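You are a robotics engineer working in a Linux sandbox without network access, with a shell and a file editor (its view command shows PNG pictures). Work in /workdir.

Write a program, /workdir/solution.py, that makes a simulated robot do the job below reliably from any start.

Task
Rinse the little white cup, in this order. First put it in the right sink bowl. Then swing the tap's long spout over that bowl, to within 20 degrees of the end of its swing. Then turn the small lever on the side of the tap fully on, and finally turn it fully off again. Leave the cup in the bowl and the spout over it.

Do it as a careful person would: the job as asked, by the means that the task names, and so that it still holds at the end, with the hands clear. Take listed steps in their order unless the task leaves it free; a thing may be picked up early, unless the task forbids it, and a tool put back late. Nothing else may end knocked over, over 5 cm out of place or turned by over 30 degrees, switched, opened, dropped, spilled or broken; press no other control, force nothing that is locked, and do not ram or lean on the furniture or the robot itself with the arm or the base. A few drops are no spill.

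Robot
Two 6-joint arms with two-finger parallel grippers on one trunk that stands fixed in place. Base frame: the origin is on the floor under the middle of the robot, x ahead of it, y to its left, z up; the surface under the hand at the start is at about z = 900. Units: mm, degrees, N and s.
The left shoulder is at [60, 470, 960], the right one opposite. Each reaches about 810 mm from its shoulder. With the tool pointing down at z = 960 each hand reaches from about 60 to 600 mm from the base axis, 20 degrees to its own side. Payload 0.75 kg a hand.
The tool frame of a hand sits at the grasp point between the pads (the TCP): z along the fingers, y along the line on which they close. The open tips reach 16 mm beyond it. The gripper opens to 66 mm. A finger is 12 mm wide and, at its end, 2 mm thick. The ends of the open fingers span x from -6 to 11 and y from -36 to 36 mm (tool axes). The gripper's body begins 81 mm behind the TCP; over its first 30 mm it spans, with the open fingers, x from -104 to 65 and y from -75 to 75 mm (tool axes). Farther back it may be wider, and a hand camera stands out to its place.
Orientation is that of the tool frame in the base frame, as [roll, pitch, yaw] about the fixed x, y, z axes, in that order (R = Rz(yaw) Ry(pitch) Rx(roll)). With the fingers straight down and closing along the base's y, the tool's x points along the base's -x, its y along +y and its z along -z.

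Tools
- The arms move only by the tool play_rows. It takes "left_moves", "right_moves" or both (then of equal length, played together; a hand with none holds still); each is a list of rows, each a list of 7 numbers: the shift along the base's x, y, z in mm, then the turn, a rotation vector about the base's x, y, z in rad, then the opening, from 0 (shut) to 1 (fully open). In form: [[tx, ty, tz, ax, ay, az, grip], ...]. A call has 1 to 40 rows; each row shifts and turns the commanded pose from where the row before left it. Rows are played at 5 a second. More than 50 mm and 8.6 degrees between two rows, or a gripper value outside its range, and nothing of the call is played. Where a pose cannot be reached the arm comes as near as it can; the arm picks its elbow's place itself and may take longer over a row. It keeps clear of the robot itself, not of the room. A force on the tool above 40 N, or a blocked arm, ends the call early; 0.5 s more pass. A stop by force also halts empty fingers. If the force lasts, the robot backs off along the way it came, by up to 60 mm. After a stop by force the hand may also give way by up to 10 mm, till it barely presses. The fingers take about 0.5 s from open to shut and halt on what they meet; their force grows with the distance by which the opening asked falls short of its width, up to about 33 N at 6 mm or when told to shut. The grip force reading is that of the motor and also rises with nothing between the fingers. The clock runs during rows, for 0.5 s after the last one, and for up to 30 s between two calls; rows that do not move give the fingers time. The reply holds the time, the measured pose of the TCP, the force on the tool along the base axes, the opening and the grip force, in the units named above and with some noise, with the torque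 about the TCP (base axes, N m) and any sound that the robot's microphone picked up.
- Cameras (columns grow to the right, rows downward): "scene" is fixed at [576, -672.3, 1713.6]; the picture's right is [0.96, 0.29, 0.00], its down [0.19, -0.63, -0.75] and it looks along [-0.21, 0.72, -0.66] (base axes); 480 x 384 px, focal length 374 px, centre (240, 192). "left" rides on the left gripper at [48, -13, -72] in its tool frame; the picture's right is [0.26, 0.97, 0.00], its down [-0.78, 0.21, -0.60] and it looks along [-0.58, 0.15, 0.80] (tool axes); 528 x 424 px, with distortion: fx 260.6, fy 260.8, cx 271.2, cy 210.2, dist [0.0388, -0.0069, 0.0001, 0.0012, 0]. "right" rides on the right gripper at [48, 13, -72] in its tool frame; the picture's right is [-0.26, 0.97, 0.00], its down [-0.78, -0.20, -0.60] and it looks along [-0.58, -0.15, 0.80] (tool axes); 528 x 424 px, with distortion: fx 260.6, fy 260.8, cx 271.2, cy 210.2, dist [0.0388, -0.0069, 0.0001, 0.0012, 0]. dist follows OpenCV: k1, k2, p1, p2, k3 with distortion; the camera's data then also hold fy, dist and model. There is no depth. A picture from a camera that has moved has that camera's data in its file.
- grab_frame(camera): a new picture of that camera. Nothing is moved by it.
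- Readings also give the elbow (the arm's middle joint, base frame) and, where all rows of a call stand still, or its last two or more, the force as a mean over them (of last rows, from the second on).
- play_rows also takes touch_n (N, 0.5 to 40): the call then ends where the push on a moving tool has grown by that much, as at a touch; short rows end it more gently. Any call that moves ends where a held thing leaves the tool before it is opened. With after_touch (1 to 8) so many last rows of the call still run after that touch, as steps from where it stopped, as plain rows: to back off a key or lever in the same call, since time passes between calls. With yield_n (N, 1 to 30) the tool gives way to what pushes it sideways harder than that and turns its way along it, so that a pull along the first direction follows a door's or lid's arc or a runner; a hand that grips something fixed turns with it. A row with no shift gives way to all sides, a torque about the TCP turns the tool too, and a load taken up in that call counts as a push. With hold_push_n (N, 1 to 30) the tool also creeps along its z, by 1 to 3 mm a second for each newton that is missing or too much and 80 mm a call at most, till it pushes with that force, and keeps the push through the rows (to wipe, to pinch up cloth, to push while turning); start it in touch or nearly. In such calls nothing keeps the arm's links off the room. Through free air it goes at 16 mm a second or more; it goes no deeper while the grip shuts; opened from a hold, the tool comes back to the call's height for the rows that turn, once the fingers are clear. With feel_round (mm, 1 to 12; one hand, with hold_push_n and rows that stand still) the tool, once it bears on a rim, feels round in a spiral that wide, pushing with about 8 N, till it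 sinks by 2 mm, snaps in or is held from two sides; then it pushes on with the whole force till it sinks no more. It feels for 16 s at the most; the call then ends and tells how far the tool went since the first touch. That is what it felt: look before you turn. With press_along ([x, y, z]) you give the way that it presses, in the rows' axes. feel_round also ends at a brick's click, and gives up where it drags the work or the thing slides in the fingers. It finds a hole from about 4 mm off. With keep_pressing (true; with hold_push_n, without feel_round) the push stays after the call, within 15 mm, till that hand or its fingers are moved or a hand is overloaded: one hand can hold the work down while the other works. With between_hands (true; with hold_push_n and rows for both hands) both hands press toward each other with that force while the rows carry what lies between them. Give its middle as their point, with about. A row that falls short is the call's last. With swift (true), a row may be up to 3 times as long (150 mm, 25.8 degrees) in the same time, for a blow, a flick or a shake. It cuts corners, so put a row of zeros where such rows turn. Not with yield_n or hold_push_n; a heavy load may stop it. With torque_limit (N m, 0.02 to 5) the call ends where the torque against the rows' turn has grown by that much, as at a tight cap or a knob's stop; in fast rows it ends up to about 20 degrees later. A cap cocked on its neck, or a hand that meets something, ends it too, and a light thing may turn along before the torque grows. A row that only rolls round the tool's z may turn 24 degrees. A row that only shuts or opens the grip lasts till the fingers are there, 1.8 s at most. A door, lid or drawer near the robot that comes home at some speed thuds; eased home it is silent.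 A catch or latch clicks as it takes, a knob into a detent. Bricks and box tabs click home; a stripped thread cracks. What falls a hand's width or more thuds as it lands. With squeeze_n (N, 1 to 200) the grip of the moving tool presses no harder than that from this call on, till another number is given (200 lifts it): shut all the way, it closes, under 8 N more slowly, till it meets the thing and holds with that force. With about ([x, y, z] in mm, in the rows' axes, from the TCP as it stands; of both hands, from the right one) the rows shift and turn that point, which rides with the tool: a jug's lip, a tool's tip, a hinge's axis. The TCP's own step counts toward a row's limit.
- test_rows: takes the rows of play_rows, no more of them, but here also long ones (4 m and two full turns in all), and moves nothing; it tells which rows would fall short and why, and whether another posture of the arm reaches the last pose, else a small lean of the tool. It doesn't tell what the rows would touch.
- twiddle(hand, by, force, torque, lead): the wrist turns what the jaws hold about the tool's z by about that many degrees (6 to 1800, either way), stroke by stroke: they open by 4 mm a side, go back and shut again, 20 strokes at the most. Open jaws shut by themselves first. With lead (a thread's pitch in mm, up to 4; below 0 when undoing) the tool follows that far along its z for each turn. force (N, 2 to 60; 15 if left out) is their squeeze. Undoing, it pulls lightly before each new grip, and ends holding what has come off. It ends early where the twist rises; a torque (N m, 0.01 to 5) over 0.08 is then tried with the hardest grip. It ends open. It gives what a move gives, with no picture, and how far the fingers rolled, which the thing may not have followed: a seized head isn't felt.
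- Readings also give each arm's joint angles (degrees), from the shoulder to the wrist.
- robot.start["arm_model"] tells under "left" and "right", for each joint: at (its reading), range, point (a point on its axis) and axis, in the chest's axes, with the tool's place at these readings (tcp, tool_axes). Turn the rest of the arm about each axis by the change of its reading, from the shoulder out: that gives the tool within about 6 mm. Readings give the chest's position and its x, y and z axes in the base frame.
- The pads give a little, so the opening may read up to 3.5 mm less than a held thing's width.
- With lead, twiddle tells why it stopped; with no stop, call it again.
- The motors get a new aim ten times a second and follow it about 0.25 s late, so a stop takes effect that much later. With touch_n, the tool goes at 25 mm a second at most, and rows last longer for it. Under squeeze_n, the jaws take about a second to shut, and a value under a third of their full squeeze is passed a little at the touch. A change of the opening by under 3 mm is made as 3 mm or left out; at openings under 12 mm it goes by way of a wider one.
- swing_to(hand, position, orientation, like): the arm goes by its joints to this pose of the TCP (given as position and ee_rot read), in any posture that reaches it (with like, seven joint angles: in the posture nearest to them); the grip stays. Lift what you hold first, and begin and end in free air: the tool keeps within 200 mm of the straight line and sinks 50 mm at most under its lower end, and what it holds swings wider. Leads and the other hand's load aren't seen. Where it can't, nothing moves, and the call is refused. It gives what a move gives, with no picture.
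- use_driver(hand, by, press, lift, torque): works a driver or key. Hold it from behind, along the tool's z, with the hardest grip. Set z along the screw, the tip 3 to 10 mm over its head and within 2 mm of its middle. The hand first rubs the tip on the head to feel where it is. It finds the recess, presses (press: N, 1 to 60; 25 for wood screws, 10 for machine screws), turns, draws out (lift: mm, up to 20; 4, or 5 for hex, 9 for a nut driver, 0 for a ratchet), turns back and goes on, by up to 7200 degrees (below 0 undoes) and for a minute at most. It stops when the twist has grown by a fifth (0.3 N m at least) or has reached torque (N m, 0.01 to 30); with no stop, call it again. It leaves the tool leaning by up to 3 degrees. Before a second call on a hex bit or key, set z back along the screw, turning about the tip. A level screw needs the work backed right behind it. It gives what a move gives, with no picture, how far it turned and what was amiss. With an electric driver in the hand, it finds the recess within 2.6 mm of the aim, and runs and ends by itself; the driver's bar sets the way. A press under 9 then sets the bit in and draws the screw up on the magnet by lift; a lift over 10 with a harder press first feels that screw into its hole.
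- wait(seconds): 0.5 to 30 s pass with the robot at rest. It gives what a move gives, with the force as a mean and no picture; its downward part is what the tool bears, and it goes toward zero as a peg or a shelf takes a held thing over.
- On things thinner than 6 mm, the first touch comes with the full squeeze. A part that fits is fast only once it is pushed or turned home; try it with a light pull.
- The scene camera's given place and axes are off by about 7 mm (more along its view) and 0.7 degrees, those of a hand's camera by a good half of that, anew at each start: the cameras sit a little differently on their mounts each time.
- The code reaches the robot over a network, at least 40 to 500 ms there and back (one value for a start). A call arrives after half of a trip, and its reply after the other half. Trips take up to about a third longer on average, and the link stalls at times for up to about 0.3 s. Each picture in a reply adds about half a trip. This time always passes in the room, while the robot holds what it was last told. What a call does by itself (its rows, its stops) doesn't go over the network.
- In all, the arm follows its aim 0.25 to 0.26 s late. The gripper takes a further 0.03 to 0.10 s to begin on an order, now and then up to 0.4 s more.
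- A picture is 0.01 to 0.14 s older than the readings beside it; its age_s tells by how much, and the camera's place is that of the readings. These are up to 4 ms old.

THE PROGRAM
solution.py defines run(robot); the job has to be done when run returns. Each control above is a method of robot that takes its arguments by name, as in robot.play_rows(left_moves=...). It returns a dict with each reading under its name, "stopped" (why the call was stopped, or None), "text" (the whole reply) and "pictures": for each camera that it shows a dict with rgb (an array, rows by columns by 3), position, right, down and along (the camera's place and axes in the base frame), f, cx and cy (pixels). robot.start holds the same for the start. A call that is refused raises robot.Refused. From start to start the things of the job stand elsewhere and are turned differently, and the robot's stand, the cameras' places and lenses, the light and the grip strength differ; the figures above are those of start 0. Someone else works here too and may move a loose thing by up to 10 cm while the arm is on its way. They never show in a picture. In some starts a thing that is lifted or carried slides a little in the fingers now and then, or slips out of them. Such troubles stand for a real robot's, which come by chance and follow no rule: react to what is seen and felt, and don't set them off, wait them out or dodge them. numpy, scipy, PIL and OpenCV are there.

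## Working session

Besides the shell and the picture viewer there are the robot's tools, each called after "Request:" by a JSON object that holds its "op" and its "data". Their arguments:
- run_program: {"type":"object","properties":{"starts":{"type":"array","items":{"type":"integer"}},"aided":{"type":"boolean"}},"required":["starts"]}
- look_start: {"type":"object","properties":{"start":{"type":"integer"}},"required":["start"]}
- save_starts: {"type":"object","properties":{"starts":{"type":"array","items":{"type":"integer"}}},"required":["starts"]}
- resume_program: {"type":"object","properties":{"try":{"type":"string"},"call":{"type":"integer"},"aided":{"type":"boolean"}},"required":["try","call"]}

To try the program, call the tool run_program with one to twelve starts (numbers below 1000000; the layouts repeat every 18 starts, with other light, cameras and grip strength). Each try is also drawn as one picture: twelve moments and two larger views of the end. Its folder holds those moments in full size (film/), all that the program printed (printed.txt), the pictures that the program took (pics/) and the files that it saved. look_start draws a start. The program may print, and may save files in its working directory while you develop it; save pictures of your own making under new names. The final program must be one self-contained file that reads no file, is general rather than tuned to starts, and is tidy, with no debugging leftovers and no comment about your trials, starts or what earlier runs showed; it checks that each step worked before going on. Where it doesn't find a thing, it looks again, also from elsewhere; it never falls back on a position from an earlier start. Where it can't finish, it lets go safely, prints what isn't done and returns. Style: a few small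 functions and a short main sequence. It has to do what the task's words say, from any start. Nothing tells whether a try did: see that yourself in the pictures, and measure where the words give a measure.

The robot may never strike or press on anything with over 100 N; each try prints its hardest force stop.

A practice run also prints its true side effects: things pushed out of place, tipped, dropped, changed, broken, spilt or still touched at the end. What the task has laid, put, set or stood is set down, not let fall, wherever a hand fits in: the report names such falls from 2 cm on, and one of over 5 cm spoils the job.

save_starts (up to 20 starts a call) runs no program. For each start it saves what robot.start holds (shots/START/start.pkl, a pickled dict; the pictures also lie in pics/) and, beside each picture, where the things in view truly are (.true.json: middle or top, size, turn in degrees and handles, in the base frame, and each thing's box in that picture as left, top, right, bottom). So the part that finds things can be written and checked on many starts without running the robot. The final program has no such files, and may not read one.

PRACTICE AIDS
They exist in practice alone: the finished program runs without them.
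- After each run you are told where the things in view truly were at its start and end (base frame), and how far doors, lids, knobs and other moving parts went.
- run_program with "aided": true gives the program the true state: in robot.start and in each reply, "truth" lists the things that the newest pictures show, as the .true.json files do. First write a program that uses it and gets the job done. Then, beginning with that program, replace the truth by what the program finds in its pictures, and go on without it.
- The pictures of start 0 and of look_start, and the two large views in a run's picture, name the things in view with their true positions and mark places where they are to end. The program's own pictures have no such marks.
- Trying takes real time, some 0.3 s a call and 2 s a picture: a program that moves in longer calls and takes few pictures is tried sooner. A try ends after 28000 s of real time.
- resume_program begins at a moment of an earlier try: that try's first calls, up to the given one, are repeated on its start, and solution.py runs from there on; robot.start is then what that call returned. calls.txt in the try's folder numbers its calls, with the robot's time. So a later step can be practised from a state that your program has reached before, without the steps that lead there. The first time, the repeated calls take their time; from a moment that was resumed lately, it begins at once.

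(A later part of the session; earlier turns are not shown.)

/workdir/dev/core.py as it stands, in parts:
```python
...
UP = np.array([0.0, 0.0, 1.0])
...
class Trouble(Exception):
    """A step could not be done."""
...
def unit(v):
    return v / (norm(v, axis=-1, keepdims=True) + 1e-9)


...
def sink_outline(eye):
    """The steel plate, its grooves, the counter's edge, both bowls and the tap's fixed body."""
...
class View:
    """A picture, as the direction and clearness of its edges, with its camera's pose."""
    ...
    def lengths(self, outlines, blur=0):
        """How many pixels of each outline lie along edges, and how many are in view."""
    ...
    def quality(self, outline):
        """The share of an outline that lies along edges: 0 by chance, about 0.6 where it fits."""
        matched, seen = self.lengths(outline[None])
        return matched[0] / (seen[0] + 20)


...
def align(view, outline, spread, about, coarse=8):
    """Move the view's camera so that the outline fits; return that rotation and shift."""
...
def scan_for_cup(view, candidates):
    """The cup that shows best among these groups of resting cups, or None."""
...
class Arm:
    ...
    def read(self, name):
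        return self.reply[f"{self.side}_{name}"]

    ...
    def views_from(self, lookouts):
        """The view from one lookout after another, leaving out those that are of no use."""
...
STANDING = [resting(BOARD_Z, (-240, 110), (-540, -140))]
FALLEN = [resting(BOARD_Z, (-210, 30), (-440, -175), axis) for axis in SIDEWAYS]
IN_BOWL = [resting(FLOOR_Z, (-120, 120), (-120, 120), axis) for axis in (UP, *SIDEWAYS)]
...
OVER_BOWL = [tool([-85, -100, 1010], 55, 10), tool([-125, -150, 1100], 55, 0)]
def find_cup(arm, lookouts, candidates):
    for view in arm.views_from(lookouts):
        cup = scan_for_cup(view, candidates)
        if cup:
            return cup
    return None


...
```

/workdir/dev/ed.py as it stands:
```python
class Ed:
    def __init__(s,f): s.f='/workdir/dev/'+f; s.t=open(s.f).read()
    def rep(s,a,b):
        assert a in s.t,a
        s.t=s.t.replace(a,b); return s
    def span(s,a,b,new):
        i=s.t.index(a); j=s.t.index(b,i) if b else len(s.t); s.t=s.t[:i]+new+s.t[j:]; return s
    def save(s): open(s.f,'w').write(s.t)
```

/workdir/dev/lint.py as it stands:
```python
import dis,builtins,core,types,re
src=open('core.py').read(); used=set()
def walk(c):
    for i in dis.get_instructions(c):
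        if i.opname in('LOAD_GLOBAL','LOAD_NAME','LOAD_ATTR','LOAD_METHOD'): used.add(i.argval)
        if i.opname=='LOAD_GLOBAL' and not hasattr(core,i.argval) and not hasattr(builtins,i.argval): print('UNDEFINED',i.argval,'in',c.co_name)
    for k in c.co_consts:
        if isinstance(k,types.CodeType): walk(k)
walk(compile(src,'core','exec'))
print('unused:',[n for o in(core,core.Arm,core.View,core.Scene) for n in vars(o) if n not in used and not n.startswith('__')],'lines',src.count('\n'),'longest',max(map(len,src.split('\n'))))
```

View /workdir/dev/a.png

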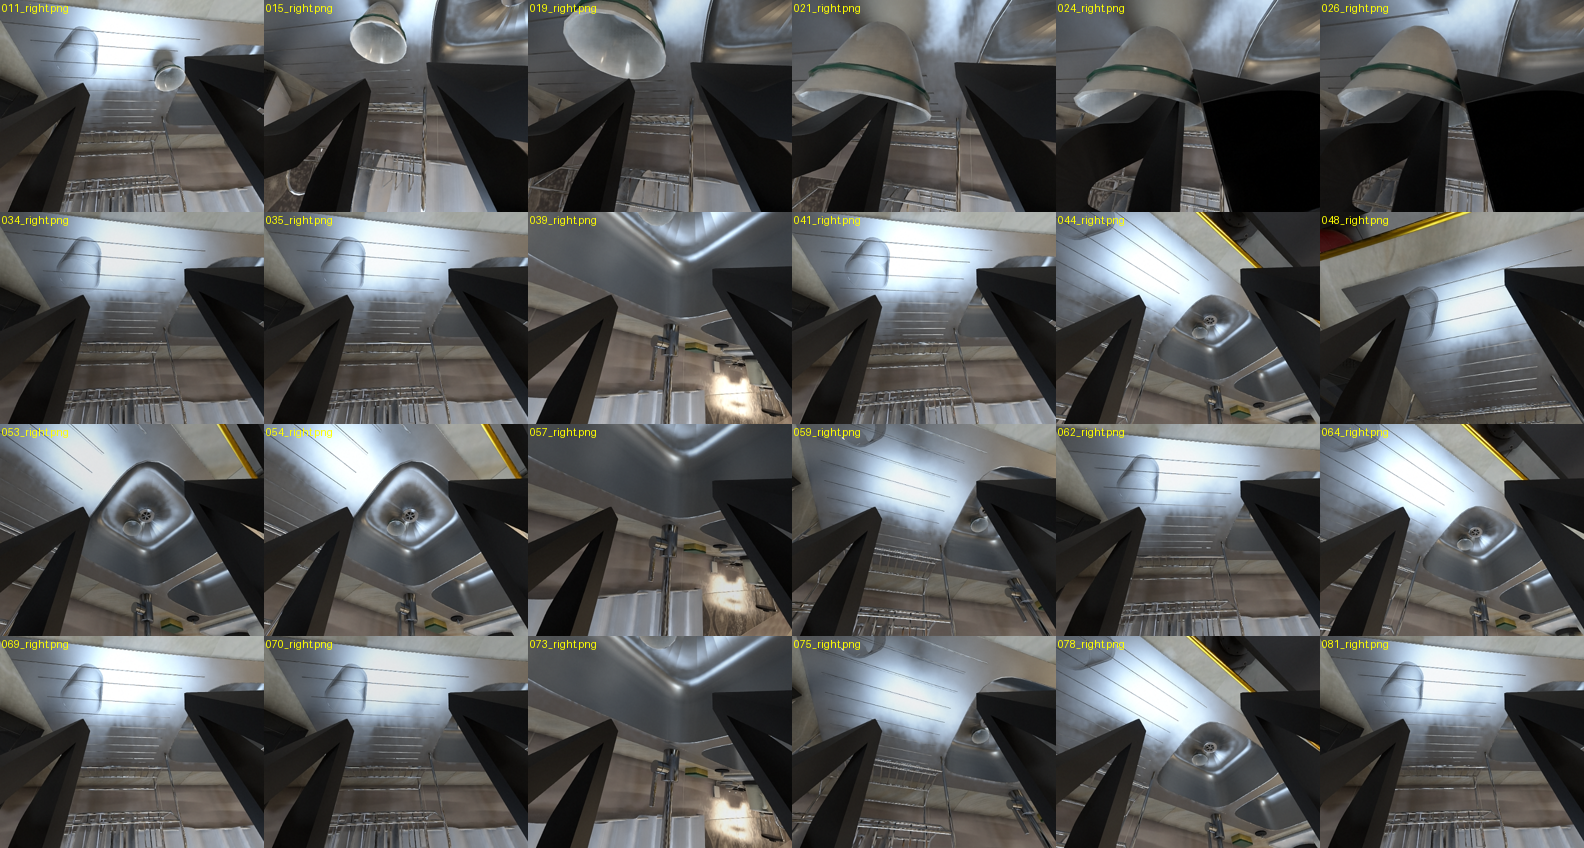

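```bash
cd /workdir/dev && cat > t41.py <<'E'
from core import *
import core,json,glob,pickle
from PIL import Image
Q=[0]; q0=View.quality
def q(s,o): Q[0]=q0(s,o); Q.append(s.lengths(o[None])); return Q[0]
View.quality=q
def load(n):
    f=f'../runs/036_start75/pics/{n}_right'
    p=json.load(open(f+'.json')); p['rgb']=np.array(Image.open(f+'.png').convert('RGB'))
    v=View(p); v.eye=v.eye-[490,55,0]
    for sp in ((15,15,8,3,3,3),(8,8,8,3,3,3)):
        o=sink_outline(v.eye); o=o[unit(o[:,0]-v.eye)@v.axes.apply(UP)>0.5]
        align(v,o,sp,v.eye,10)
    return v,v.quality(o)
free=[e for e in pickle.load(open('../runs/034_start56/log.pkl','rb')) if e['cam']=='right'][1]['free']
for n in ('041','044','075','078','081','084','054'):
    v,ql=load(n); v.edges*=free[...,None]
    c=scan_for_cup(v,IN_BOWL if n in('084','054') else STANDING+FALLEN)
    print(n,round(ql,2),c and (c.mouth.round(),c.axis.round(2)),round(Q[0],2),np.round(Q[-1]).ravel())
qs=[]
for d in sorted(glob.glob('../runs/034_*')+glob.glob('../runs/025_*')+glob.glob('../runs/019_*')):
    e=[e for e in pickle.load(open(d+'/log.pkl','rb')) if e['cam']=='right'][1]
    v=View(e['pic']); v.eye,v.axes=e['eye'],e['axes']; v.edges*=e['free'][...,None]
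    scan_for_cup(v,IN_BOWL); qs.append(round(float(Q[0]),2))
print('empty bowl',sorted(qs))
E
python t41.py
```

```text
041 0.38 None 0.32 [124. 369.]
044 0.46 (array([-173., -320.,  934.]), array([0.97, 0.  , 0.24])) 0.42 [147. 333.]
075 0.49 None 0.35 [137. 378.]
078 0.48 None 0.37 [143. 363.]
081 0.39 None 0.32 [120. 356.]
084 0.46 (array([ 48., -24., 803.]), array([-0.  ,  0.01,  1.  ])) 0.46 [126. 252.]
054 0.45 (array([ 56., -22., 785.]), array([-0.64, -0.72,  0.25])) 0.45 [ 90. 181.]
empty bowl [0.31, 0.31, 0.32, 0.33, 0.33, 0.34, 0.34, 0.34, 0.35, 0.35, 0.36, 0.36, 0.36, 0.37, 0.37, 0.38, 0.38, 0.38, 0.38, 0.38, 0.39, 0.39, 0.4, 0.4, 0.41, 0.41, 0.42, 0.42]
```

```bash
cd /workdir/dev && grep -h '^cup' ../runs/02[34]_*/printed.txt ../runs/020_*/printed.txt | grep -v held | grep -v -E '1\. +\]\)|1\.\]\)' | sed -E 's/ +/ /g' | cut -c1-70 | grep -v NONE | head -20; cat > t42.py <<'E'
exec(open('t41.py').read().split("for n in ('041'")[0])
for n in ('044','078','084','054'):
    v,ql=load(n); v.edges*=free[...,None]
    c=scan_for_cup(v,IN_BOWL[:1]); print(n,c and c.mouth.round(),round(Q[0],2))
qs=[]
for d in sorted(glob.glob('../runs/034_*')+glob.glob('../runs/025_*')+glob.glob('../runs/019_*')):
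    e=[e for e in pickle.load(open(d+'/log.pkl','rb')) if e['cam']=='right'][1]
    v=View(e['pic']); v.eye,v.axes=e['eye'],e['axes']; v.edges*=e['free'][...,None]
    scan_for_cup(v,IN_BOWL[:1]); qs.append(round(float(Q[0]),2))
print('empty bowl, standing only',sorted(qs))
L=pickle.load(open('../runs/019_start49/log.pkl','rb'))
for e in [e for e in L if e['cam']=='right' and e['pose'][0][2]>1090 and e['pose'][0][1]<-215 and ('sink',) in e['fits']][1:7]:
    v=View(e['pic']); v.eye,v.axes=e['eye'],e['axes']; v.edges*=e['free'][...,None]
    c=scan_for_cup(v,STANDING+FALLEN); print('true fallen',e['pose'][0].round(),c and (c.mouth.round(),c.axis.round(1)),round(Q[0],2))
E
python t42.py
```

```text
cup #20 ([-139 -365 934] [-0.8 -0.53 0.28]) q 0.54 
cup #23 ([-134 -363 941] [-0.85 -0.46 0.26]) q 0.70 
044 None 0.39
078 [ 47. -23. 803.] 0.41
084 [ 48. -24. 803.] 0.46
054 [ 49. -23. 803.] 0.41
empty bowl, standing only [0.26, 0.27, 0.28, 0.3, 0.3, 0.31, 0.31, 0.32, 0.33, 0.34, 0.34, 0.34, 0.34, 0.34, 0.36, 0.36, 0.36, 0.37, 0.37, 0.37, 0.37, 0.38, 0.4, 0.4, 0.4, 0.41, 0.41, 0.41]
true fallen [-210. -305. 1103.] (array([ -77., -234.,  934.]), array([-0.9,  0.2,  0.3])) 0.53
true fallen [-214. -318. 1108.] (array([ -77., -235.,  934.]), array([-0.9,  0.2,  0.3])) 0.55
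true fallen [-134. -294. 1148.] (array([ -77., -234.,  935.]), array([-0.9,  0.2,  0.2])) 0.59
true fallen [-198. -240. 1125.] (array([ -75., -234.,  934.]), array([-1. ,  0.1,  0.2])) 0.56
true fallen [-214. -318. 1107.] (array([ -77., -233.,  934.]), array([-0.9,  0.2,  0.3])) 0.55
true fallen [-136. -294. 1148.] (array([ -77., -233.,  934.]), array([-0.9,  0.2,  0.2])) 0.59
```

```bash
cd /workdir && cmp solution.py dev/core.py && wc -l solution.py && sed -n 1,380p solution.py
```

```text
735 solution.py
"""Put the cup in the right sink bowl, swing the spout over it, turn the tap on and off.

All places are in the sink's frame (mm): its origin is on the floor under the middle of the
right bowl, x points to the wall behind the tap, y to the left bowl and z up. Things are
found by laying their outlines, as short 3D segments, over the edges in a picture.
"""
from collections import namedtuple
from itertools import cycle, permutations
from operator import itemgetter

import cv2
import numpy as np
from numpy.linalg import norm
from scipy.spatial.transform import Rotation as Rot

Pose = namedtuple("Pose", "place rotation")
Cup = namedtuple("Cup", "mouth axis")
Part = namedtuple("Part", "name outline grasp swing opening ease slack lifts")

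UP = np.array([0.0, 0.0, 1.0])
NO_ERROR = Pose(np.zeros(3), Rot.identity())
BOARD_Z, FLOOR_Z, BOWL_HALF, RACK_X = 903.0, 754.0, 161.5, 91.0
TAP, HUB = np.array([205.0, 175.0, 0.0]), np.array([205.0, 125.0, 958.0])
CUP_RADIUS, FOOT_RADIUS, CUP_HEIGHT = 31.8, 13.0, 49.0
JAWS, WRIST, LINK, STRETCH = 66.0, 200.0, 303.0, 586.0  # the stretch is from shoulder to wrist
SAG, FRICTION = np.array([0, 2.1, 0.35]), np.array([0.16, 1.7, 0.7])  # degrees per metre of reach


class Trouble(Exception):
    """A step could not be done."""


# ---------------------------------------------------------------- poses

def unit(v):
    return v / (norm(v, axis=-1, keepdims=True) + 1e-9)


def bearing(v):
    return np.degrees(np.arctan2(v[1], v[0]))


def turn(axis, degrees):
    return Rot.from_rotvec(np.multiply.outer(degrees, axis), degrees=True)


def tool(place, heading, pitch, lean=0, spin=0):
    """Fingers down, raised by pitch toward the heading, leant sideways and spun."""
    rotation = Rot.from_euler("ZXY", [heading, lean, 180 - pitch], degrees=True)
    return Pose(np.array(place, float), rotation * turn(UP, spin))


def backed(pose, distance):
    return Pose(pose.place - distance * pose.rotation.apply(UP), pose.rotation)


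def raised(pose, height):
    return Pose(pose.place + height * UP, pose.rotation)


def motion(start, end):
    return np.array([end.place - start.place, (end.rotation * start.rotation.inv()).as_rotvec()])


def between(start, end, step):
    shift, twist = motion(start, end)
    n = int(max(norm(shift) / step, norm(twist) / 0.13)) + 1
    return [Pose(start.place + t * shift, Rot.from_rotvec(t * twist) * start.rotation)
            for t in np.arange(1, n + 1) / n]


# ---------------------------------------------------------------- shapes

def chain(points):
    return np.stack([points[..., :-1, :], points[..., 1:, :]], -2)


def line(a, b, n):
    return chain(np.linspace(a, b, n + 1))


def ring(middle, radius, n, power=2):
    t = np.linspace(0, 2 * np.pi, n + 1)
    way = np.stack([np.cos(t), np.sin(t), 0 * t], 1)
    return chain(middle + radius * way / norm(way, power, axis=1)[:, None])


def tube(points, radius, eye):
    side = unit(np.cross(np.gradient(points, axis=0), eye - points)) * radius
    return np.vstack([chain(points + side), chain(points - side)])


def rod(a, b, radius, eye, n):
    return tube(np.linspace(a, b, n + 1), radius, eye)


def sink_outline(eye):
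    """The steel plate, its grooves, the counter's edge, both bowls and the tap's fixed body."""
    plate = [[80, -516, 902], [-200, -516, 902], [-200, 560, 902], [240, 560, 902], [240, -150, 902]]
    parts = [line(a, b, n) for a, b, n in zip(plate, plate[1:], (20, 60, 20, 50))]
    parts += [line([x, -488, BOARD_Z], [x, -207, BOARD_Z], 8) for x in range(-140, 61, 40)]
    parts += [line([-245, -600, 900], [-245, 600, 900], 50)]
    for y in (0, 370):
        parts += [ring([0, y, BOARD_Z], BOWL_HALF, 110, 5), ring([0, y, FLOOR_Z + 1], 29.7, 16)]
    parts += [rod(TAP + 905 * UP, TAP + 986 * UP, 22.3, eye, 14), ring(TAP + 987.5 * UP, 22.3, 20),
              rod(TAP + 1000 * UP, TAP + 1150 * UP, 10, eye, 20),
              rod(HUB + [0, 25, 0], HUB - [0, 7, 0], 15, eye, 6)]
    return np.vstack(parts)


def spout_outline(angle, eye):
    bend = [-178, 0, 1152.5] + turn([0, -1, 0], np.arange(10, 91, 10)).apply(22 * UP)
    points = np.vstack([np.linspace([-30, 0, 1181], [-178, 0, 1174.5], 25), bend, [-200, 0, 1146]])
    return tube(TAP + turn(UP, angle).apply(points), 10, eye)


def spout_grasp(angle):
    return tool(TAP + turn(UP, angle).apply([-150, 0, 1176]), min(-55, angle - 45), 88, spin=-90)


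def on_lever(angle, radius):
    return HUB + turn([0, -1, 0], angle).apply(radius * UP)


def lever_outline(angle, eye):
    foot, tip = on_lever(angle, 18), on_lever(angle, 89)
    side = unit(np.cross(tip - foot, eye - tip))
    half = 3 * abs(side[1]) + 5.4 * np.hypot(side[0], side[2])
    return np.vstack([rod(foot, tip, half, eye, 16), line(tip - half * side, tip + half * side, 3)])


def lever_grasp(angle):
    return tool(on_lever(angle, 78), -8, 82 - angle / 4, spin=180)


# A part is eased over its last degrees, counts as turned within its slack and is looked for at its lifts (mm).
SPOUT = Part("spout", spout_outline, spout_grasp, (-50, 50), JAWS, ease=5, slack=10, lifts=range(-6, 7, 2))
LEVER = Part("lever", lever_outline, lever_grasp, (0, 50), 42, ease=12, slack=1.5, lifts=[0])


def cup_outline(mouths, axes, eye):
    """Rim, band, sides and foot of cups with these middles of the mouth and axes."""
    height = ((eye - mouths) * axes).sum(1, keepdims=True)
    out = eye - mouths - height * axes
    frame = np.stack([unit(out), np.cross(axes, unit(out)), axes], 1)
    depths = np.linspace(0, 47, 15)
    radii = CUP_RADIUS - 0.32 * depths - 2 * (depths / 47) ** 10
    cones = radii - np.gradient(radii, depths) * (height + depths)
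    sides = np.arccos(np.clip(cones / norm(out, axis=1, keepdims=True), -1, 1))
    rim, foot = np.where(height > 0, np.pi, sides[:, :1]), np.where(height < -47, np.pi, sides[:, -1:])

    def curve(angle, radius, depth):
        local = np.broadcast_arrays(radius * np.cos(angle), radius * np.sin(angle), -depth)
        return chain(mouths[:, None] + np.stack(local, -1) @ frame)

    return np.concatenate([curve(rim * np.linspace(-1, 1, 49), CUP_RADIUS, 0),
                           curve(sides[:, :1] * np.linspace(-1, 1, 21), 29.1, 11.2),
                           curve(foot * np.linspace(-1, 1, 15), radii[-1], 47),
                           curve(sides, radii, depths), curve(-sides, radii, depths)], 1)


def finger_outline(width):
    """Each finger's two long edges, its tip and the edge of its cut-out, in the tool's frame."""
    edges = np.array([[[17, 17.4, -20], [9.7, 2.4, 16]], [[0, 0, 16], [-18, 4.8, -35]],
                      [[9.7, 0, 16], [0, 0, 16]], [[1.2, 2.5, -8], [-8.3, 5, -35]]]) + [0, width / 2, 0]
    return np.vstack([line(*edge, 14) for sign in (-1, 1) for edge in edges * [1, sign, 1]])


def finger_hulls(width):
    sections = (18, -8, 12, 4), (-38, -26, 30, 26), (-70, -32, 0, 34)
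    corners = np.array([[x, y + width / 2, z] for z, *xs, thick in sections for x in xs for y in (-1, thick)])
    return [corners * [1, sign, 1] for sign in (-1, 1)]


HAND = np.array([[x, y, z] for x in (-25, 30) for y in (-75, 75) for z in (-81, -111)]
                + [[x, y, z] for x in (-104, 65) for y in (-22, 26) for z in (-78, -115)]
                + [[25, y, z] for y in (-35, 35) for z in (-160, -200, -230)], float)


# ---------------------------------------------------------------- seeing

class View:
    """A picture, as the direction and clearness of its edges, with its camera's pose."""

    def __init__(self, picture):
        self.lens = np.array([[picture["f"], 0, picture["cx"]],
                              [0, picture.get("fy", picture["f"]), picture["cy"]], [0, 0, 1]])
        self.eye = np.array(picture["position"], float)
        self.axes = Rot.from_matrix(np.transpose([picture[k] for k in ("right", "down", "along")]))
        rgb = np.asarray(picture["rgb"], np.float32)
        maps = cv2.initUndistortRectifyMap(self.lens, np.array(picture.get("dist", [0] * 5), float),
                                           None, self.lens, rgb.shape[1::-1], cv2.CV_32FC1)
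        inside = cv2.remap(np.ones(rgb.shape[:2], np.float32), *maps, cv2.INTER_NEAREST)
        rgb = cv2.remap(rgb, *maps, cv2.INTER_LINEAR, borderMode=cv2.BORDER_REPLICATE)
        light = cv2.GaussianBlur(np.log(rgb + 25), (0, 0), 0.8)
        gx, gy = cv2.Sobel(light, -1, 1, 0) / 8, cv2.Sobel(light, -1, 0, 1) / 8
        tensor = np.dstack([t.mean(2) for t in (gy * gy - gx * gx, -2 * gx * gy, gx * gx + gy * gy)])
        tensor = cv2.GaussianBlur(tensor, (0, 0), 0.7)
        size = np.sqrt(tensor[..., 2]) + 1e-6
        edges = tensor[..., :2] / (size * (cv2.dilate(size, np.ones((5, 5))) + 0.015))[..., None]
        self.edges = np.dstack([edges, inside]) * inside[..., None]

    def move(self, rotation, shift, about=0):
        self.eye = rotation.apply(self.eye - about) + about + shift
        self.axes = rotation * self.axes

    def pixels(self, points):
        seen = (points - self.eye).reshape(-1, 3) @ (self.axes.as_matrix() @ self.lens.T)
        seen = seen.astype(np.float32).reshape(points.shape)
        return np.clip(seen[..., :2] / np.maximum(seen[..., 2:], 1e-3), -9000, 9000)

    def hide(self, corners):
        cv2.fillConvexPoly(self.edges, cv2.convexHull(self.pixels(corners).astype(np.int32)), (0, 0, 0))

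    def lengths(self, outlines, blur=0):
        """How many pixels of each outline lie along edges, and how many are in view."""
        ends = self.pixels(outlines)
        a, b = ends[..., 0, :], ends[..., 1, :]
        edges = cv2.GaussianBlur(self.edges, (0, 0), blur) if blur else self.edges
        found = cv2.remap(edges, (a + b) / 2, None, cv2.INTER_LINEAR)
        x, y = b[..., 0] - a[..., 0], b[..., 1] - a[..., 1]
        square = x * x + y * y + 1e-9
        along = (found[..., 0] * (x * x - y * y) + found[..., 1] * 2 * x * y) / square
        weight = np.minimum(np.sqrt(square), 10)
        return (along * weight).sum(1) * np.hypot(1, blur / 1.5), (found[..., 2] * weight).sum(1)

    def evidence(self, outlines, blur=0):
        matched, seen = self.lengths(outlines, blur)
        return matched - 0.15 * seen

    def quality(self, outline):
        """The share of an outline that lies along edges: 0 by chance, about 0.6 where it fits."""
        matched, seen = self.lengths(outline[None])
        return matched[0] / (seen[0] + 20)


def search(rate, spread, coarse):
    """The parameters, about zero with this spread, that rate best from blurred to sharp."""
    rng, winners = np.random.default_rng(0), []
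    for first_blur in (coarse, 0.7 * coarse, 0.5 * coarse):
        tries = rng.normal(size=(1500, len(spread)))
        for blur in [*np.geomspace(first_blur, 0.6, 20), 0, 0, 0, 0]:
            costs = 2 * (tries ** 2).sum(1) - rate(tries * spread, blur)
            best = tries[np.argsort(costs)[:36]]
            i, j, k = rng.integers(0, 36, (3, 160))
            steps = (best[j] - best[k]) * rng.uniform(0.3, 1.2, (160, 1))
            tries = np.vstack([best, best[i // 2] + rng.normal(steps, 0.004 * (blur + 0.5))])
        winners.append((costs.min(), best[0] * spread))
    return min(winners, key=itemgetter(0))[1]


def align(view, outline, spread, about, coarse=8):
    """Move the view's camera so that the outline fits; return that rotation and shift."""
    def rate(moves, blur):
        turns = Rot.from_rotvec(-moves[:, 3:], degrees=True).as_matrix()
        points = (outline - about).reshape(-1, 3) @ turns + (about + moves[:, None, :3])
        return view.evidence(points.reshape(len(moves), *outline.shape), blur)

    move = search(rate, spread, coarse)
    rotation = Rot.from_rotvec(-move[3:], degrees=True)
    shift = about - rotation.apply(about + move[:3])
    view.move(rotation, shift)
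    return rotation, shift


def refine(view, guess, shift, tilt):
    def cups(moves):
        return Cup(guess.mouth + moves[..., :3], Rot.from_rotvec(moves[..., 3:], degrees=True).apply(guess.axis))

    return cups(search(lambda moves, blur: view.evidence(cup_outline(*cups(moves), view.eye), blur),
                       [*shift, tilt, tilt, 8], 6))


def fit_cup(view, guesses, shift, tilt):
    """The cup that shows best near one of the guesses, or None if it does not show well."""
    cups = np.array([refine(view, guess, shift, tilt) for guess in guesses])
    outlines = cup_outline(cups[:, 0], cups[:, 1], view.eye)
    best = view.evidence(outlines).argmax()
    return Cup(*cups[best]) if view.quality(outlines[best]) > 0.4 else None


def resting(level, xs, ys, axis=UP):
    """Cups with this axis that rest all over a stretch of the board or of the bowl's floor."""
    spots = np.mgrid[xs[0]:xs[1] + 1:4, ys[0]:ys[1] + 1:4, level:level + 1].reshape(3, -1).T
    spots = spots[(norm(spots[:, :2], 5, axis=1) < BOWL_HALF) == (level < BOARD_Z)]
    return Cup(spots + CUP_HEIGHT / 2 * (UP + axis), np.tile(axis, (len(spots), 1)))


def scan_for_cup(view, candidates):
    """The cup that shows best among these groups of resting cups, or None."""
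    guesses = []
    for mouths, axes in candidates:
        rates = view.evidence(cup_outline(mouths, axes, view.eye), 1.2)
        guesses.append((rates.max(), Cup(mouths[rates.argmax()], axes[0])))
    return fit_cup(view, [cup for _, cup in sorted(guesses, key=itemgetter(0))[-4:]], (3, 3, 1.5), 1)


class Scene:
    """The fixed camera, and where the sink lies in the robot's base frame."""

    def __init__(self, robot):
        self.robot = robot
        for guess in ([500, 0, 0], [500, 150, 0], [500, -150, 0], [600, 50, 0], [400, 50, 0]):
            view = self.grab()
            eye, axes = view.eye, view.axes
            view.eye = eye - guess
            align(view, sink_outline(view.eye), (60, 80, 0.1, 0.01, 0.01, 2), BOARD_Z * UP, 5)
            align(view, sink_outline(view.eye), (9, 9, 9, 0.7, 0.7, 0.7), view.eye, 4)
            if view.quality(sink_outline(view.eye)) > 0.33:
                break
        else:
            raise Trouble("the sink was not found")
        self.eye, self.axes = view.eye, view.axes
        self.rotation = turn(UP, (view.axes * axes.inv()).as_rotvec(degrees=True)[2])
        self.shift = (view.eye - self.rotation.apply(eye)) * [1, 1, 0]

    def grab(self):
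        return View(self.robot.grab_frame(camera="scene")["pictures"]["scene"])

    def look(self):
        view = self.grab()
        view.eye, view.axes = self.eye, self.axes
        return view

    def from_base(self, point):
        return self.rotation.apply(point) + self.shift


# ---------------------------------------------------------------- moving

class Arm:
    """One arm. Its goal is the pose that it should read, its aim the pose that is commanded,
    and its error what the hand's camera has shown the readings to be off by."""

    def __init__(self, robot, side, scene):
        self.robot, self.side, self.scene = robot, side, scene
        self.reply, self.opening = robot.start, JAWS
        self.error, self.mount = NO_ERROR, np.zeros(3)
        self.home = self.goal = self.aim = self.reading()
        self.shoulder = scene.from_base(np.add(robot.start["arm_model"][side]["point"][1],
                                               robot.start["chest position"]))
        self.drag = np.zeros(3)

    def read(self, name):
        return self.reply[f"{self.side}_{name}"]

    def reading(self):
        rotation = Rot.from_euler("xyz", self.read("ee_rot"), degrees=True)
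        return Pose(self.scene.from_base(self.read("position")), self.scene.rotation * rotation)

    def pose(self):
        place, rotation = self.reading()
        return Pose(place + self.error.place, self.error.rotation * rotation)

    def as_read(self, pose):
        return Pose(pose.place - self.error.place, self.error.rotation.inv() * pose.rotation)

    def wrist(self, goal):
        return backed(goal, WRIST).place - self.shoulder

    def posture(self, goal):
        """The angles of waist, shoulder and elbow, their axes and a point on each."""
        wrist = self.wrist(goal)
        bend, across = np.arccos(min(norm(wrist) / (2 * LINK), 1)), unit(np.cross(wrist, UP))
        elbow = self.shoulder + Rot.from_rotvec(bend * across).apply(LINK * unit(wrist))
        angles = np.degrees([np.arctan2(wrist[1], wrist[0]), np.arcsin(unit(wrist)[2]) + bend, -2 * bend])
        return angles, np.array([UP, across, across]), np.array([self.shoulder, self.shoulder, elbow])

    def lead(self, goal):
        """Take on a goal, kept within reach; return the aim that makes up for sag and friction."""
        wrist = self.wrist(goal)
        goal = Pose(goal.place - max(norm(wrist) - STRETCH, 0) * unit(wrist * [1, 1, 0]), goal.rotation)
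        angles, axes, points = self.posture(goal)
        change = angles - self.posture(self.goal)[0]
        self.goal, self.drag = goal, np.clip(self.drag + change / 0.05, -1, 1)
        lags = (SAG + FRICTION * self.drag) * norm((goal.place - self.shoulder)[:2]) / 1000
        turns = np.radians(lags)[:, None] * axes
        return Pose(goal.place + np.cross(turns, goal.place - points).sum(0),
                    Rot.from_rotvec(turns.sum(0)) * goal.rotation)
```

```bash
cd /workdir && sed -n 380,740p solution.py
```

```text
    def play(self, aims, **options):
        rows = [self.scene.rotation.inv().apply(motion(a, b)).ravel().tolist() + [self.opening / JAWS]
                for a, b in zip([self.aim] + aims, aims + aims[-1:])]
        self.aim = aims[-1]
        for i in range(0, len(rows), 40):
            self.call(self.robot.play_rows, **{f"{self.side}_moves": rows[i:i + 40]}, **options)

    def call(self, control, **arguments):
        """Use a control; any stop is trouble unless a touch was being felt for."""
        try:
            self.reply = control(**arguments)
            stopped = self.reply["stopped"] or "out of reach" in self.reply["text"]
        except self.robot.Refused:
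            stopped = True
        if stopped:
            self.goal, self.drag = self.reading(), np.zeros(3)
            self.aim = self.lead(self.goal)
            if "touch_n" not in arguments:
                raise Trouble(f"the {self.side} hand was stopped on its way")

    def go(self, *poses, step=30, **options):
        aims = [self.aim]
        for pose in poses:
            for goal in between(self.goal, self.as_read(pose), step):
                aims += between(aims[-1], self.lead(goal), 48)
        self.play(aims[1:], **options)

    def reach(self, pose, step=30):
        """Go to a pose and take out what the soft joints leave over."""
        trim = np.zeros(3)
        for _ in range(3):
            self.go(Pose(pose.place + trim, pose.rotation), step=step)
            miss = pose.place - self.pose().place
            if not 3 < norm(miss) < 25:
                break
            trim += 0.8 * miss
        if norm(miss) > 10:
            raise Trouble(f"the {self.side} hand did not get to its place")

    def swing(self, pose):
        self.aim, to_base = self.lead(self.as_read(pose)), self.scene.rotation.inv()
        self.call(self.robot.swing_to, hand=self.side, like=self.read("joint angles"),
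                  position=to_base.apply(self.aim.place - self.scene.shift).tolist(),
                  orientation=(to_base * self.aim.rotation).as_euler("xyz", degrees=True).tolist())

    def jaws(self, opening, **options):
        self.opening = opening
        self.play([self.aim] * 2, **options)
        return self.read("gripper_width")

    def grab(self):
        view = View(self.robot.grab_frame(camera=self.side)["pictures"][self.side])
        view.move(self.scene.rotation, self.scene.shift)
        view.move(self.error.rotation, self.error.place + self.pose().rotation.apply(self.mount),
                  self.reading().place)
        return view

    def look(self):
        view, (place, rotation) = self.grab(), self.pose()
        for hull in finger_hulls(self.read("gripper_width")):
            view.hide(place + rotation.apply(hull))
        return view

    def calibrate(self):
        """Find from the open fingers' outline how the camera sits on its mount, then locate the hand."""
        self.error, self.mount = NO_ERROR, np.zeros(3)
        view, (place, rotation) = self.grab(), self.pose()
        view.move(rotation.inv(), -place, place)
        outline, eye = finger_outline(self.read("gripper_width")), view.eye
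        align(view, outline, (4, 3, 4, 0.2, 0.2, 0.2), eye)
        if view.quality(outline) > 0.55:
            self.mount = view.eye - eye
        self.locate()

    def locate(self, part=None, angle=None):
        """Find from the sink, and from a part of the tap, where the hand truly is; return the view."""
        view, place = self.look(), self.pose().place
        outline = sink_outline(view.eye)
        if part:
            outline = np.vstack([outline, part.outline(angle, view.eye)])
        outline = outline[unit(outline[:, 0] - view.eye) @ view.axes.apply(UP) > 0.5]
        rotation, shift = align(view, outline, (8, 8, 8, 3, 3, 3), view.eye, 10)
        if view.quality(outline) < 0.3:
            raise Trouble(f"the {self.side} hand's camera did not find the sink")
        self.error = Pose(self.error.place + rotation.apply(place) + shift - place, rotation * self.error.rotation)
        return view

    def views_from(self, lookouts):
        """The view from one lookout after another, leaving out those that are of no use."""
        for lookout in lookouts:
            try:
                self.swing(lookout)
                yield self.locate()
            except Trouble as trouble:
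                print(f"Looking from elsewhere: {trouble}.")


# ---------------------------------------------------------------- the cup

LIFT = 35
SIDEWAYS = turn(UP, np.arange(0, 360, 15)).apply([0.968, 0, 0.25])
STANDING = [resting(BOARD_Z, (-240, 110), (-540, -140))]
FALLEN = [resting(BOARD_Z, (-210, 30), (-440, -175), axis) for axis in SIDEWAYS]
IN_BOWL = [resting(FLOOR_Z, (-120, 120), (-120, 120), axis) for axis in (UP, *SIDEWAYS)]
OVER_BOARD = [tool([-215, -320, 1110], 20, 15), tool([-130, -290, 1150], 30, 0), tool([-200, -240, 1130], 50, 0)]
OVER_BOWL = [tool([-85, -100, 1010], 55, 10), tool([-125, -150, 1100], 55, 0)]


def find_cup(arm, lookouts, candidates):
    for view in arm.views_from(lookouts):
        cup = scan_for_cup(view, candidates)
        if cup:
            return cup
    return None


def upright(cup):
    return cup.axis[2] > 0.7


def pinch(mouth, pitch, heading=0):
    return tool(mouth + turn(UP, heading).apply([6, CUP_RADIUS - 4, -10]), heading, pitch, lean=-11)


def strain(arm, pose):
    """How far a pose on the board comes too near the end of the arm's reach or the dish rack."""
    stretch = norm(arm.wrist(arm.as_read(raised(pose, LIFT))))
    front = (pose.place + pose.rotation.apply(HAND))[:, 0].max()
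    return max(stretch + 12 - STRETCH, 0) + max(front + 12 - RACK_X, 0)


def cup_grasp(arm, cup, pitch):
    """The pose that takes an upright cup by the wall on its left, or a fallen one round its waist."""
    if upright(cup):
        poses = [pinch(cup.mouth, min(pitch + heading / 2, 45), heading) for heading in range(0, 41, 2)]
        return min(poses, key=lambda pose: strain(arm, pose))
    ahead = bearing(cup.mouth - arm.shoulder)
    twist = np.clip(bearing(turn(UP, -ahead).apply(cup.axis)), -162, 162)
    return tool(cup.mouth - CUP_HEIGHT / 2 * cup.axis, ahead + twist, -8)


def bowl_clearance(points):
    half = np.interp(points[..., 2] - FLOOR_Z, [0, 11, 36, 149], [100, 125, 146, BOWL_HALF])
    return np.maximum(half - norm(points[..., :2], 5, axis=-1), points[..., 2] - BOARD_Z)


def plan_set_down(arm, hold):
    """The roomiest pose within reach that stands the cup in the bowl, off the drain, with its worth.
    The hold is the hand's pose from the upright cup's mouth."""
    mouths = resting(FLOOR_Z, (-60, 60), (-60, 60)).mouth
    plans = []
    for swivel in turn(UP, np.arange(-30, 121, 5)):
        poses = Pose(mouths + swivel.apply(hold.place), swivel * hold.rotation)
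        spare = STRETCH - norm(arm.wrist(arm.as_read(poses)), axis=1)
        room = bowl_clearance(poses.place[:, None] + poses.rotation.apply(HAND)).min(1)
        worth = np.minimum(room, 14 + 2 * spare) - 0.15 * abs(norm(mouths[:, :2], axis=1) - 50)
        plans.append((worth.max(), Pose(poses.place[worth.argmax()], poses.rotation)))
    return max(plans, key=itemgetter(0))


def survey_bowl(arm):
    """Try the way to the bowl with an empty hand; return the best pitch and the hand's error there."""
    def worth(pitch):
        return plan_set_down(arm, pinch(np.zeros(3), pitch))[0] - 0.4 * pitch

    pitches = range(25, 46, 5)
    arm.go(raised(plan_set_down(arm, pinch(np.zeros(3), max(pitches, key=worth)))[1], 200))
    arm.locate()
    return max(pitches, key=worth), arm.error


def holding(arm):
    return arm.opening == 0 and arm.read("gripper_width") > 2


def let_go(arm):
    if arm.opening == 0:
        arm.jaws(min(arm.read("gripper_width") + 26, JAWS))


def pick_up(arm, cup, pitch):
    """Come down on the cup, looking at each stage, and grip it; return the cup as it is held."""
    if upright(cup):
        arm.opening = 40
    else:
        arm.swing(raised(cup_grasp(arm, cup, pitch), 140))
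    for back, height, step in ((85, 32, 30), (10, 32, 20), (0, 0, 10)):
        arm.reach(raised(backed(cup_grasp(arm, cup, pitch), back), height), step)
        cup = fit_cup(arm.look(), [cup], [3 + (back + height) / 15] * 3, 1.5)
        if not cup:
            raise Trouble("the cup was no longer where it had been seen")
    arm.jaws(0)
    cup = holding(arm) and fit_cup(arm.look(), [cup], (3, 3, 2), 3)
    if not cup:
        raise Trouble("the fingers did not get the cup")
    return cup


def carry(arm, cup, *poses, step):
    """Move with the cup in the hand; return where it is then seen."""
    before = arm.pose()
    held = before.rotation.inv().apply([cup.mouth - before.place, cup.axis])
    arm.go(*poses, step=step)
    if not holding(arm):
        raise Trouble("the cup slipped out of the fingers")
    view, (place, rotation) = arm.look(), arm.pose()
    guess = Cup(place + rotation.apply(held[0]), rotation.apply(held[1]))
    cup = fit_cup(view, [guess], (2, 2, 3), 4) or fit_cup(view, [guess], (6, 6, 8), 12)
    if not cup:
        raise Trouble("the cup was not seen in the hand")
    return cup


def lower_into_bowl(arm, cup, bowl_error):
    """Lift the held cup, take it to the bowl and bring it down on the floor; return it as it stands."""
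    cup = carry(arm, cup, raised(arm.pose(), LIFT), step=15)
    offset = arm.pose().place - cup.mouth
    hold = Pose(offset, arm.pose().rotation) if upright(cup) else tool(-CUP_HEIGHT / 2 * UP, 0, 40)
    arm.error = bowl_error
    cup = Cup(arm.pose().place - offset, cup.axis)
    low = plan_set_down(arm, hold)[1]
    cup = carry(arm, cup, raised(low, BOARD_Z - FLOOR_Z + LIFT), raised(low, 25), step=22)
    foot = cup.mouth - CUP_HEIGHT * cup.axis
    arm.reach(raised(arm.pose(), FLOOR_Z - foot[2] + FOOT_RADIUS * norm(cup.axis[:2])), step=8)
    return Cup(np.append(foot[:2], FLOOR_Z + CUP_HEIGHT), UP)


def above_board(pose, height):
    return raised(pose, max(BOARD_Z + height - pose.place[2], 0))


def move_cup(arm, lookouts, widely):
    """Bring the cup from the draining board into the bowl; if the way is blocked, put it back.
    Searched for widely, it may also have fallen over or be in the bowl already."""
    pitch, bowl_error = survey_bowl(arm)
    cup = find_cup(arm, lookouts, STANDING + FALLEN if widely else STANDING)
    if not cup:
        if widely and find_cup(arm, OVER_BOWL, IN_BOWL):
            return
        raise Trouble("the cup was not found")
    cup = pick_up(arm, cup, pitch)
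    taken, board_error = arm.pose(), arm.error
    try:
        cup = lower_into_bowl(arm, cup, bowl_error)
    except Trouble:
        arm.error = board_error
        if holding(arm):
            arm.go(above_board(arm.pose(), CUP_HEIGHT + LIFT), raised(taken, LIFT), taken, step=15)
        raise
    let_go(arm)
    arm.go(raised(arm.pose(), 38), step=12)
    if not fit_cup(arm.look(), [cup], (4, 4, 4), 2):
        raise Trouble("the cup was not seen standing where it was let go")


def put_cup_in_bowl(arm):
    for lookouts, widely in zip(permutations(OVER_BOARD), cycle([False, True])):
        try:
            arm.swing(OVER_BOARD[0] if widely else OVER_BOWL[1])
            arm.jaws(JAWS)
            arm.calibrate()
            return move_cup(arm, lookouts, widely)
        except Trouble as trouble:
            print(f"Looking again: {trouble}.")
        finally:
            let_go(arm)
            arm.go(above_board(arm.pose(), 120), step=20)
    raise Trouble("no attempt worked")


# ---------------------------------------------------------------- the tap

RIGHT_OF_TAP, LEFT_OF_TAP = tool([-20, -110, 1070], 65, 60), tool([-20, 320, 1165], -62, 85, spin=-90)


def part_angle(arm, watchers, part):
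    """The angle at which a part of the tap shows best to the hand and the watchers together."""
    angles = np.arange(part.swing[0] - 6, part.swing[1] + 6.1, 0.5)
    for near in arm.views_from([LEFT_OF_TAP, raised(LEFT_OF_TAP, -60), backed(LEFT_OF_TAP, 60)]):
        views, rates = [near] + [watcher.look() for watcher in watchers], 0
        for view in views:
            outlines = np.array([part.outline(angle, view.eye) for angle in angles])
            rates += np.max([view.evidence(outlines + lift * UP, 0.7) for lift in part.lifts], 0)
        angle = angles[rates.argmax()]
        if any(view.quality(part.outline(angle, view.eye) + lift * UP) > 0.3 for view in views for lift in part.lifts):
            return float(np.clip(angle, *part.swing))
    raise Trouble(f"the {part.name} was not seen")


def stroke(arm, part, start, end, force):
    """Take a part of the tap at one angle, lead it nearly to this end of its swing and feel for the stop."""
    arm.swing(backed(part.grasp(start), 170))
    arm.locate(part, start)
    arm.go(backed(part.grasp(start), 80))
    arm.locate(part, start)
    arm.opening = part.opening
    arm.reach(backed(part.grasp(start), 50), 15)
    arm.reach(part.grasp(start), 12)
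    if arm.jaws(0, squeeze_n=8) < 3:
        raise Trouble(f"the fingers missed the {part.name}")
    way = np.sign(end - start)
    nearly = np.clip(start + way, end - part.ease, end + part.ease)
    arm.go(*map(part.grasp, np.linspace(start, nearly, 14)))
    arm.go(*map(part.grasp, np.linspace(nearly, end + 0.7 * way * part.ease, 30)), touch_n=force)


def work(arm, watchers, part, end):
    """Turn a part of the tap, a little more firmly each time, till it is seen at this end of its swing."""
    angle = part_angle(arm, watchers, part)
    for force in (12, 16, 20, 24, 28):
        if abs(angle - end) <= part.slack:
            return
        try:
            stroke(arm, part, angle, end, force)
        except Trouble as trouble:
            print(f"Looking again: {trouble}.")
        arm.jaws(part.opening)
        arm.go(backed(arm.pose(), 150), step=20)
        arm.jaws(JAWS)
        angle = part_angle(arm, watchers, part)
    if abs(angle - end) > part.slack:
        raise Trouble(f"the {part.name} stands at {angle:.0f} degrees, not at {end}")


def swing_spout(arm, scene, helper):
    """Post the other hand where its camera shows the tap, then swing the spout over the right bowl."""
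    helper.go(RIGHT_OF_TAP)
    helper.locate()
    arm.calibrate()
    work(arm, (scene, helper), SPOUT, 50)


def done(what, step, *arguments):
    try:
        step(*arguments)
    except Trouble as trouble:
        print(f"Not done: {what}; {trouble}.")
        return False
    return True


def rinse(robot):
    scene = Scene(robot)
    left, right = Arm(robot, "left", scene), Arm(robot, "right", scene)
    if (done("the cup, the spout and the lever", put_cup_in_bowl, right)
            and done("the spout and the lever", swing_spout, left, scene, right)):
        done("turning the tap fully on", work, left, (scene, right), LEVER, 50)
        done("turning the tap fully off", work, left, (scene, right), LEVER, 0)
        done("leaving the spout over the bowl", work, left, (scene, right), SPOUT, 50)
    for arm in (left, right):
        done(f"taking the {arm.side} hand back", arm.swing, arm.home)


def run(robot):
    done("the whole job", rinse, robot)
```

```bash
cd /workdir/dev && cp core.py core_v36.py && python - <<'EOF'
from ed import Ed
e = Ed('core.py')
e.rep('''def fit_cup(view, guesses, shift, tilt):
    """The cup that shows best near one of the guesses, or None if it does not show well."""''',
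'''def fit_cup(view, guesses, shift, tilt, least=0.4):
    """The cup that shows best near one of the guesses, or None if it does not show well."""''')
e.rep('''view.quality(outlines[best]) > 0.4 else None''', '''view.quality(outlines[best]) > least else None''')
e.rep('''def scan_for_cup(view, candidates):''', '''def scan_for_cup(view, candidates, least):''')
e.rep('''[-4:]], (3, 3, 1.5), 1)''', '''[-4:]], (3, 3, 1.5), 1, least)''')
e.rep('''def find_cup(arm, lookouts, candidates):
    for view in arm.views_from(lookouts):
        cup = scan_for_cup(view, candidates)''', '''def find_cup(arm, lookouts, candidates, least=0.4):
    for view in arm.views_from(lookouts):
        cup = scan_for_cup(view, candidates, least)''')
e.rep('''    cup = find_cup(arm, lookouts, STANDING + FALLEN if widely else STANDING)
    if not cup:
        if widely and find_cup(arm, OVER_BOWL, IN_BOWL):
            return
        raise Trouble("the cup was not found")
''', '''    cup = find_cup(arm, lookouts, STANDING + FALLEN, least=0.47) if widely else find_cup(arm, lookouts, STANDING)
    if not cup:
        if widely and find_cup(arm, OVER_BOWL, IN_BOWL):
            return
        raise Trouble("the cup was not found")
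''')
e.save()
EOF
python lint.py; diff core_v36.py core.py; cat tipped.py; ls
```

```text
unused: ['run'] lines 735 longest 119
274c274
< def fit_cup(view, guesses, shift, tilt):
---
> def fit_cup(view, guesses, shift, tilt, least=0.4):
279c279
<     return Cup(*cups[best]) if view.quality(outlines[best]) > 0.4 else None
---
>     return Cup(*cups[best]) if view.quality(outlines[best]) > least else None
289c289
< def scan_for_cup(view, candidates):
---
> def scan_for_cup(view, candidates, least):
295c295
<     return fit_cup(view, [cup for _, cup in sorted(guesses, key=itemgetter(0))[-4:]], (3, 3, 1.5), 1)
---
>     return fit_cup(view, [cup for _, cup in sorted(guesses, key=itemgetter(0))[-4:]], (3, 3, 1.5), 1, least)
489c489
< def find_cup(arm, lookouts, candidates):
---
> def find_cup(arm, lookouts, candidates, least=0.4):
491c491
<         cup = scan_for_cup(view, candidates)
---
>         cup = scan_for_cup(view, candidates, least)
616c616
<     cup = find_cup(arm, lookouts, STANDING + FALLEN if widely else STANDING)
---
>     cup = find_cup(arm, lookouts, STANDING + FALLEN, least=0.47) if widely else find_cup(arm, lookouts, STANDING)

def _run(robot):
    scene=Scene(robot); arm=Arm(robot,'right',scene)
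    arm.swing(OVER_BOARD[0]); arm.calibrate(); cup=find_cup(arm,OVER_BOARD,STANDING)
    h=int(robot.start['pictures']['scene']['rgb'].astype(int).sum())%360
    if 225<h<315: h-=90
    print('TIP',h); d=turn(UP,h).apply([1,0,0]); arm.opening=3
    p=tool(cup.mouth+4*UP,20,10)
    arm.reach(raised(p,60)); arm.reach(p,15); arm.go(Pose(p.place+50*d-8*UP,p.rotation),Pose(p.place+65*d-8*UP,p.rotation),step=6); arm.go(raised(arm.pose(),100))
    arm.swing(arm.home)
    put_cup_in_bowl(arm); scene.look(); arm.swing(OVER_BOWL[0]); arm.look()
F.pkl
F2.pkl
F3.pkl
V.pkl
V2.pkl
V3.pkl
a.png
b.png
base.py
core.py
core0.py
core1.py
core_v17.py
core_v19.py
core_v25.py
core_v27.py
core_v30.py
core_v34.py
core_v36.py
cuponly.py
dropped.py
e1.py
e2.py
e3.py
e4.py
e5.py
e6.py
e7.py
ed.py
fingers.py
kin.py
lint.py
m0.png
m1.png
m2.png
p
q
show.py
t1.py
t10.py
t11.py
t12.py
t13.py
t14.py
t15.py
t16.py
t17.py
t18.py
t19.py
t2.py
t20.py
t21.py
t22.py
t23.py
t24.py
t25.py
t26.py
t27.py
t28.py
t29.py
t3.py
t30.py
t31.py
t32.py
t33.py
t34.py
t35.py
t36.py
t37.py
t38.py
t39.py
t4.py
t40.py
t41.py
t42.py
t5.py
t5l.py
t6.py
t7.py
t8.py
t9.py
tab.py
taponly.py
tipped.py
util.py
vis0.py
wrap.py
```

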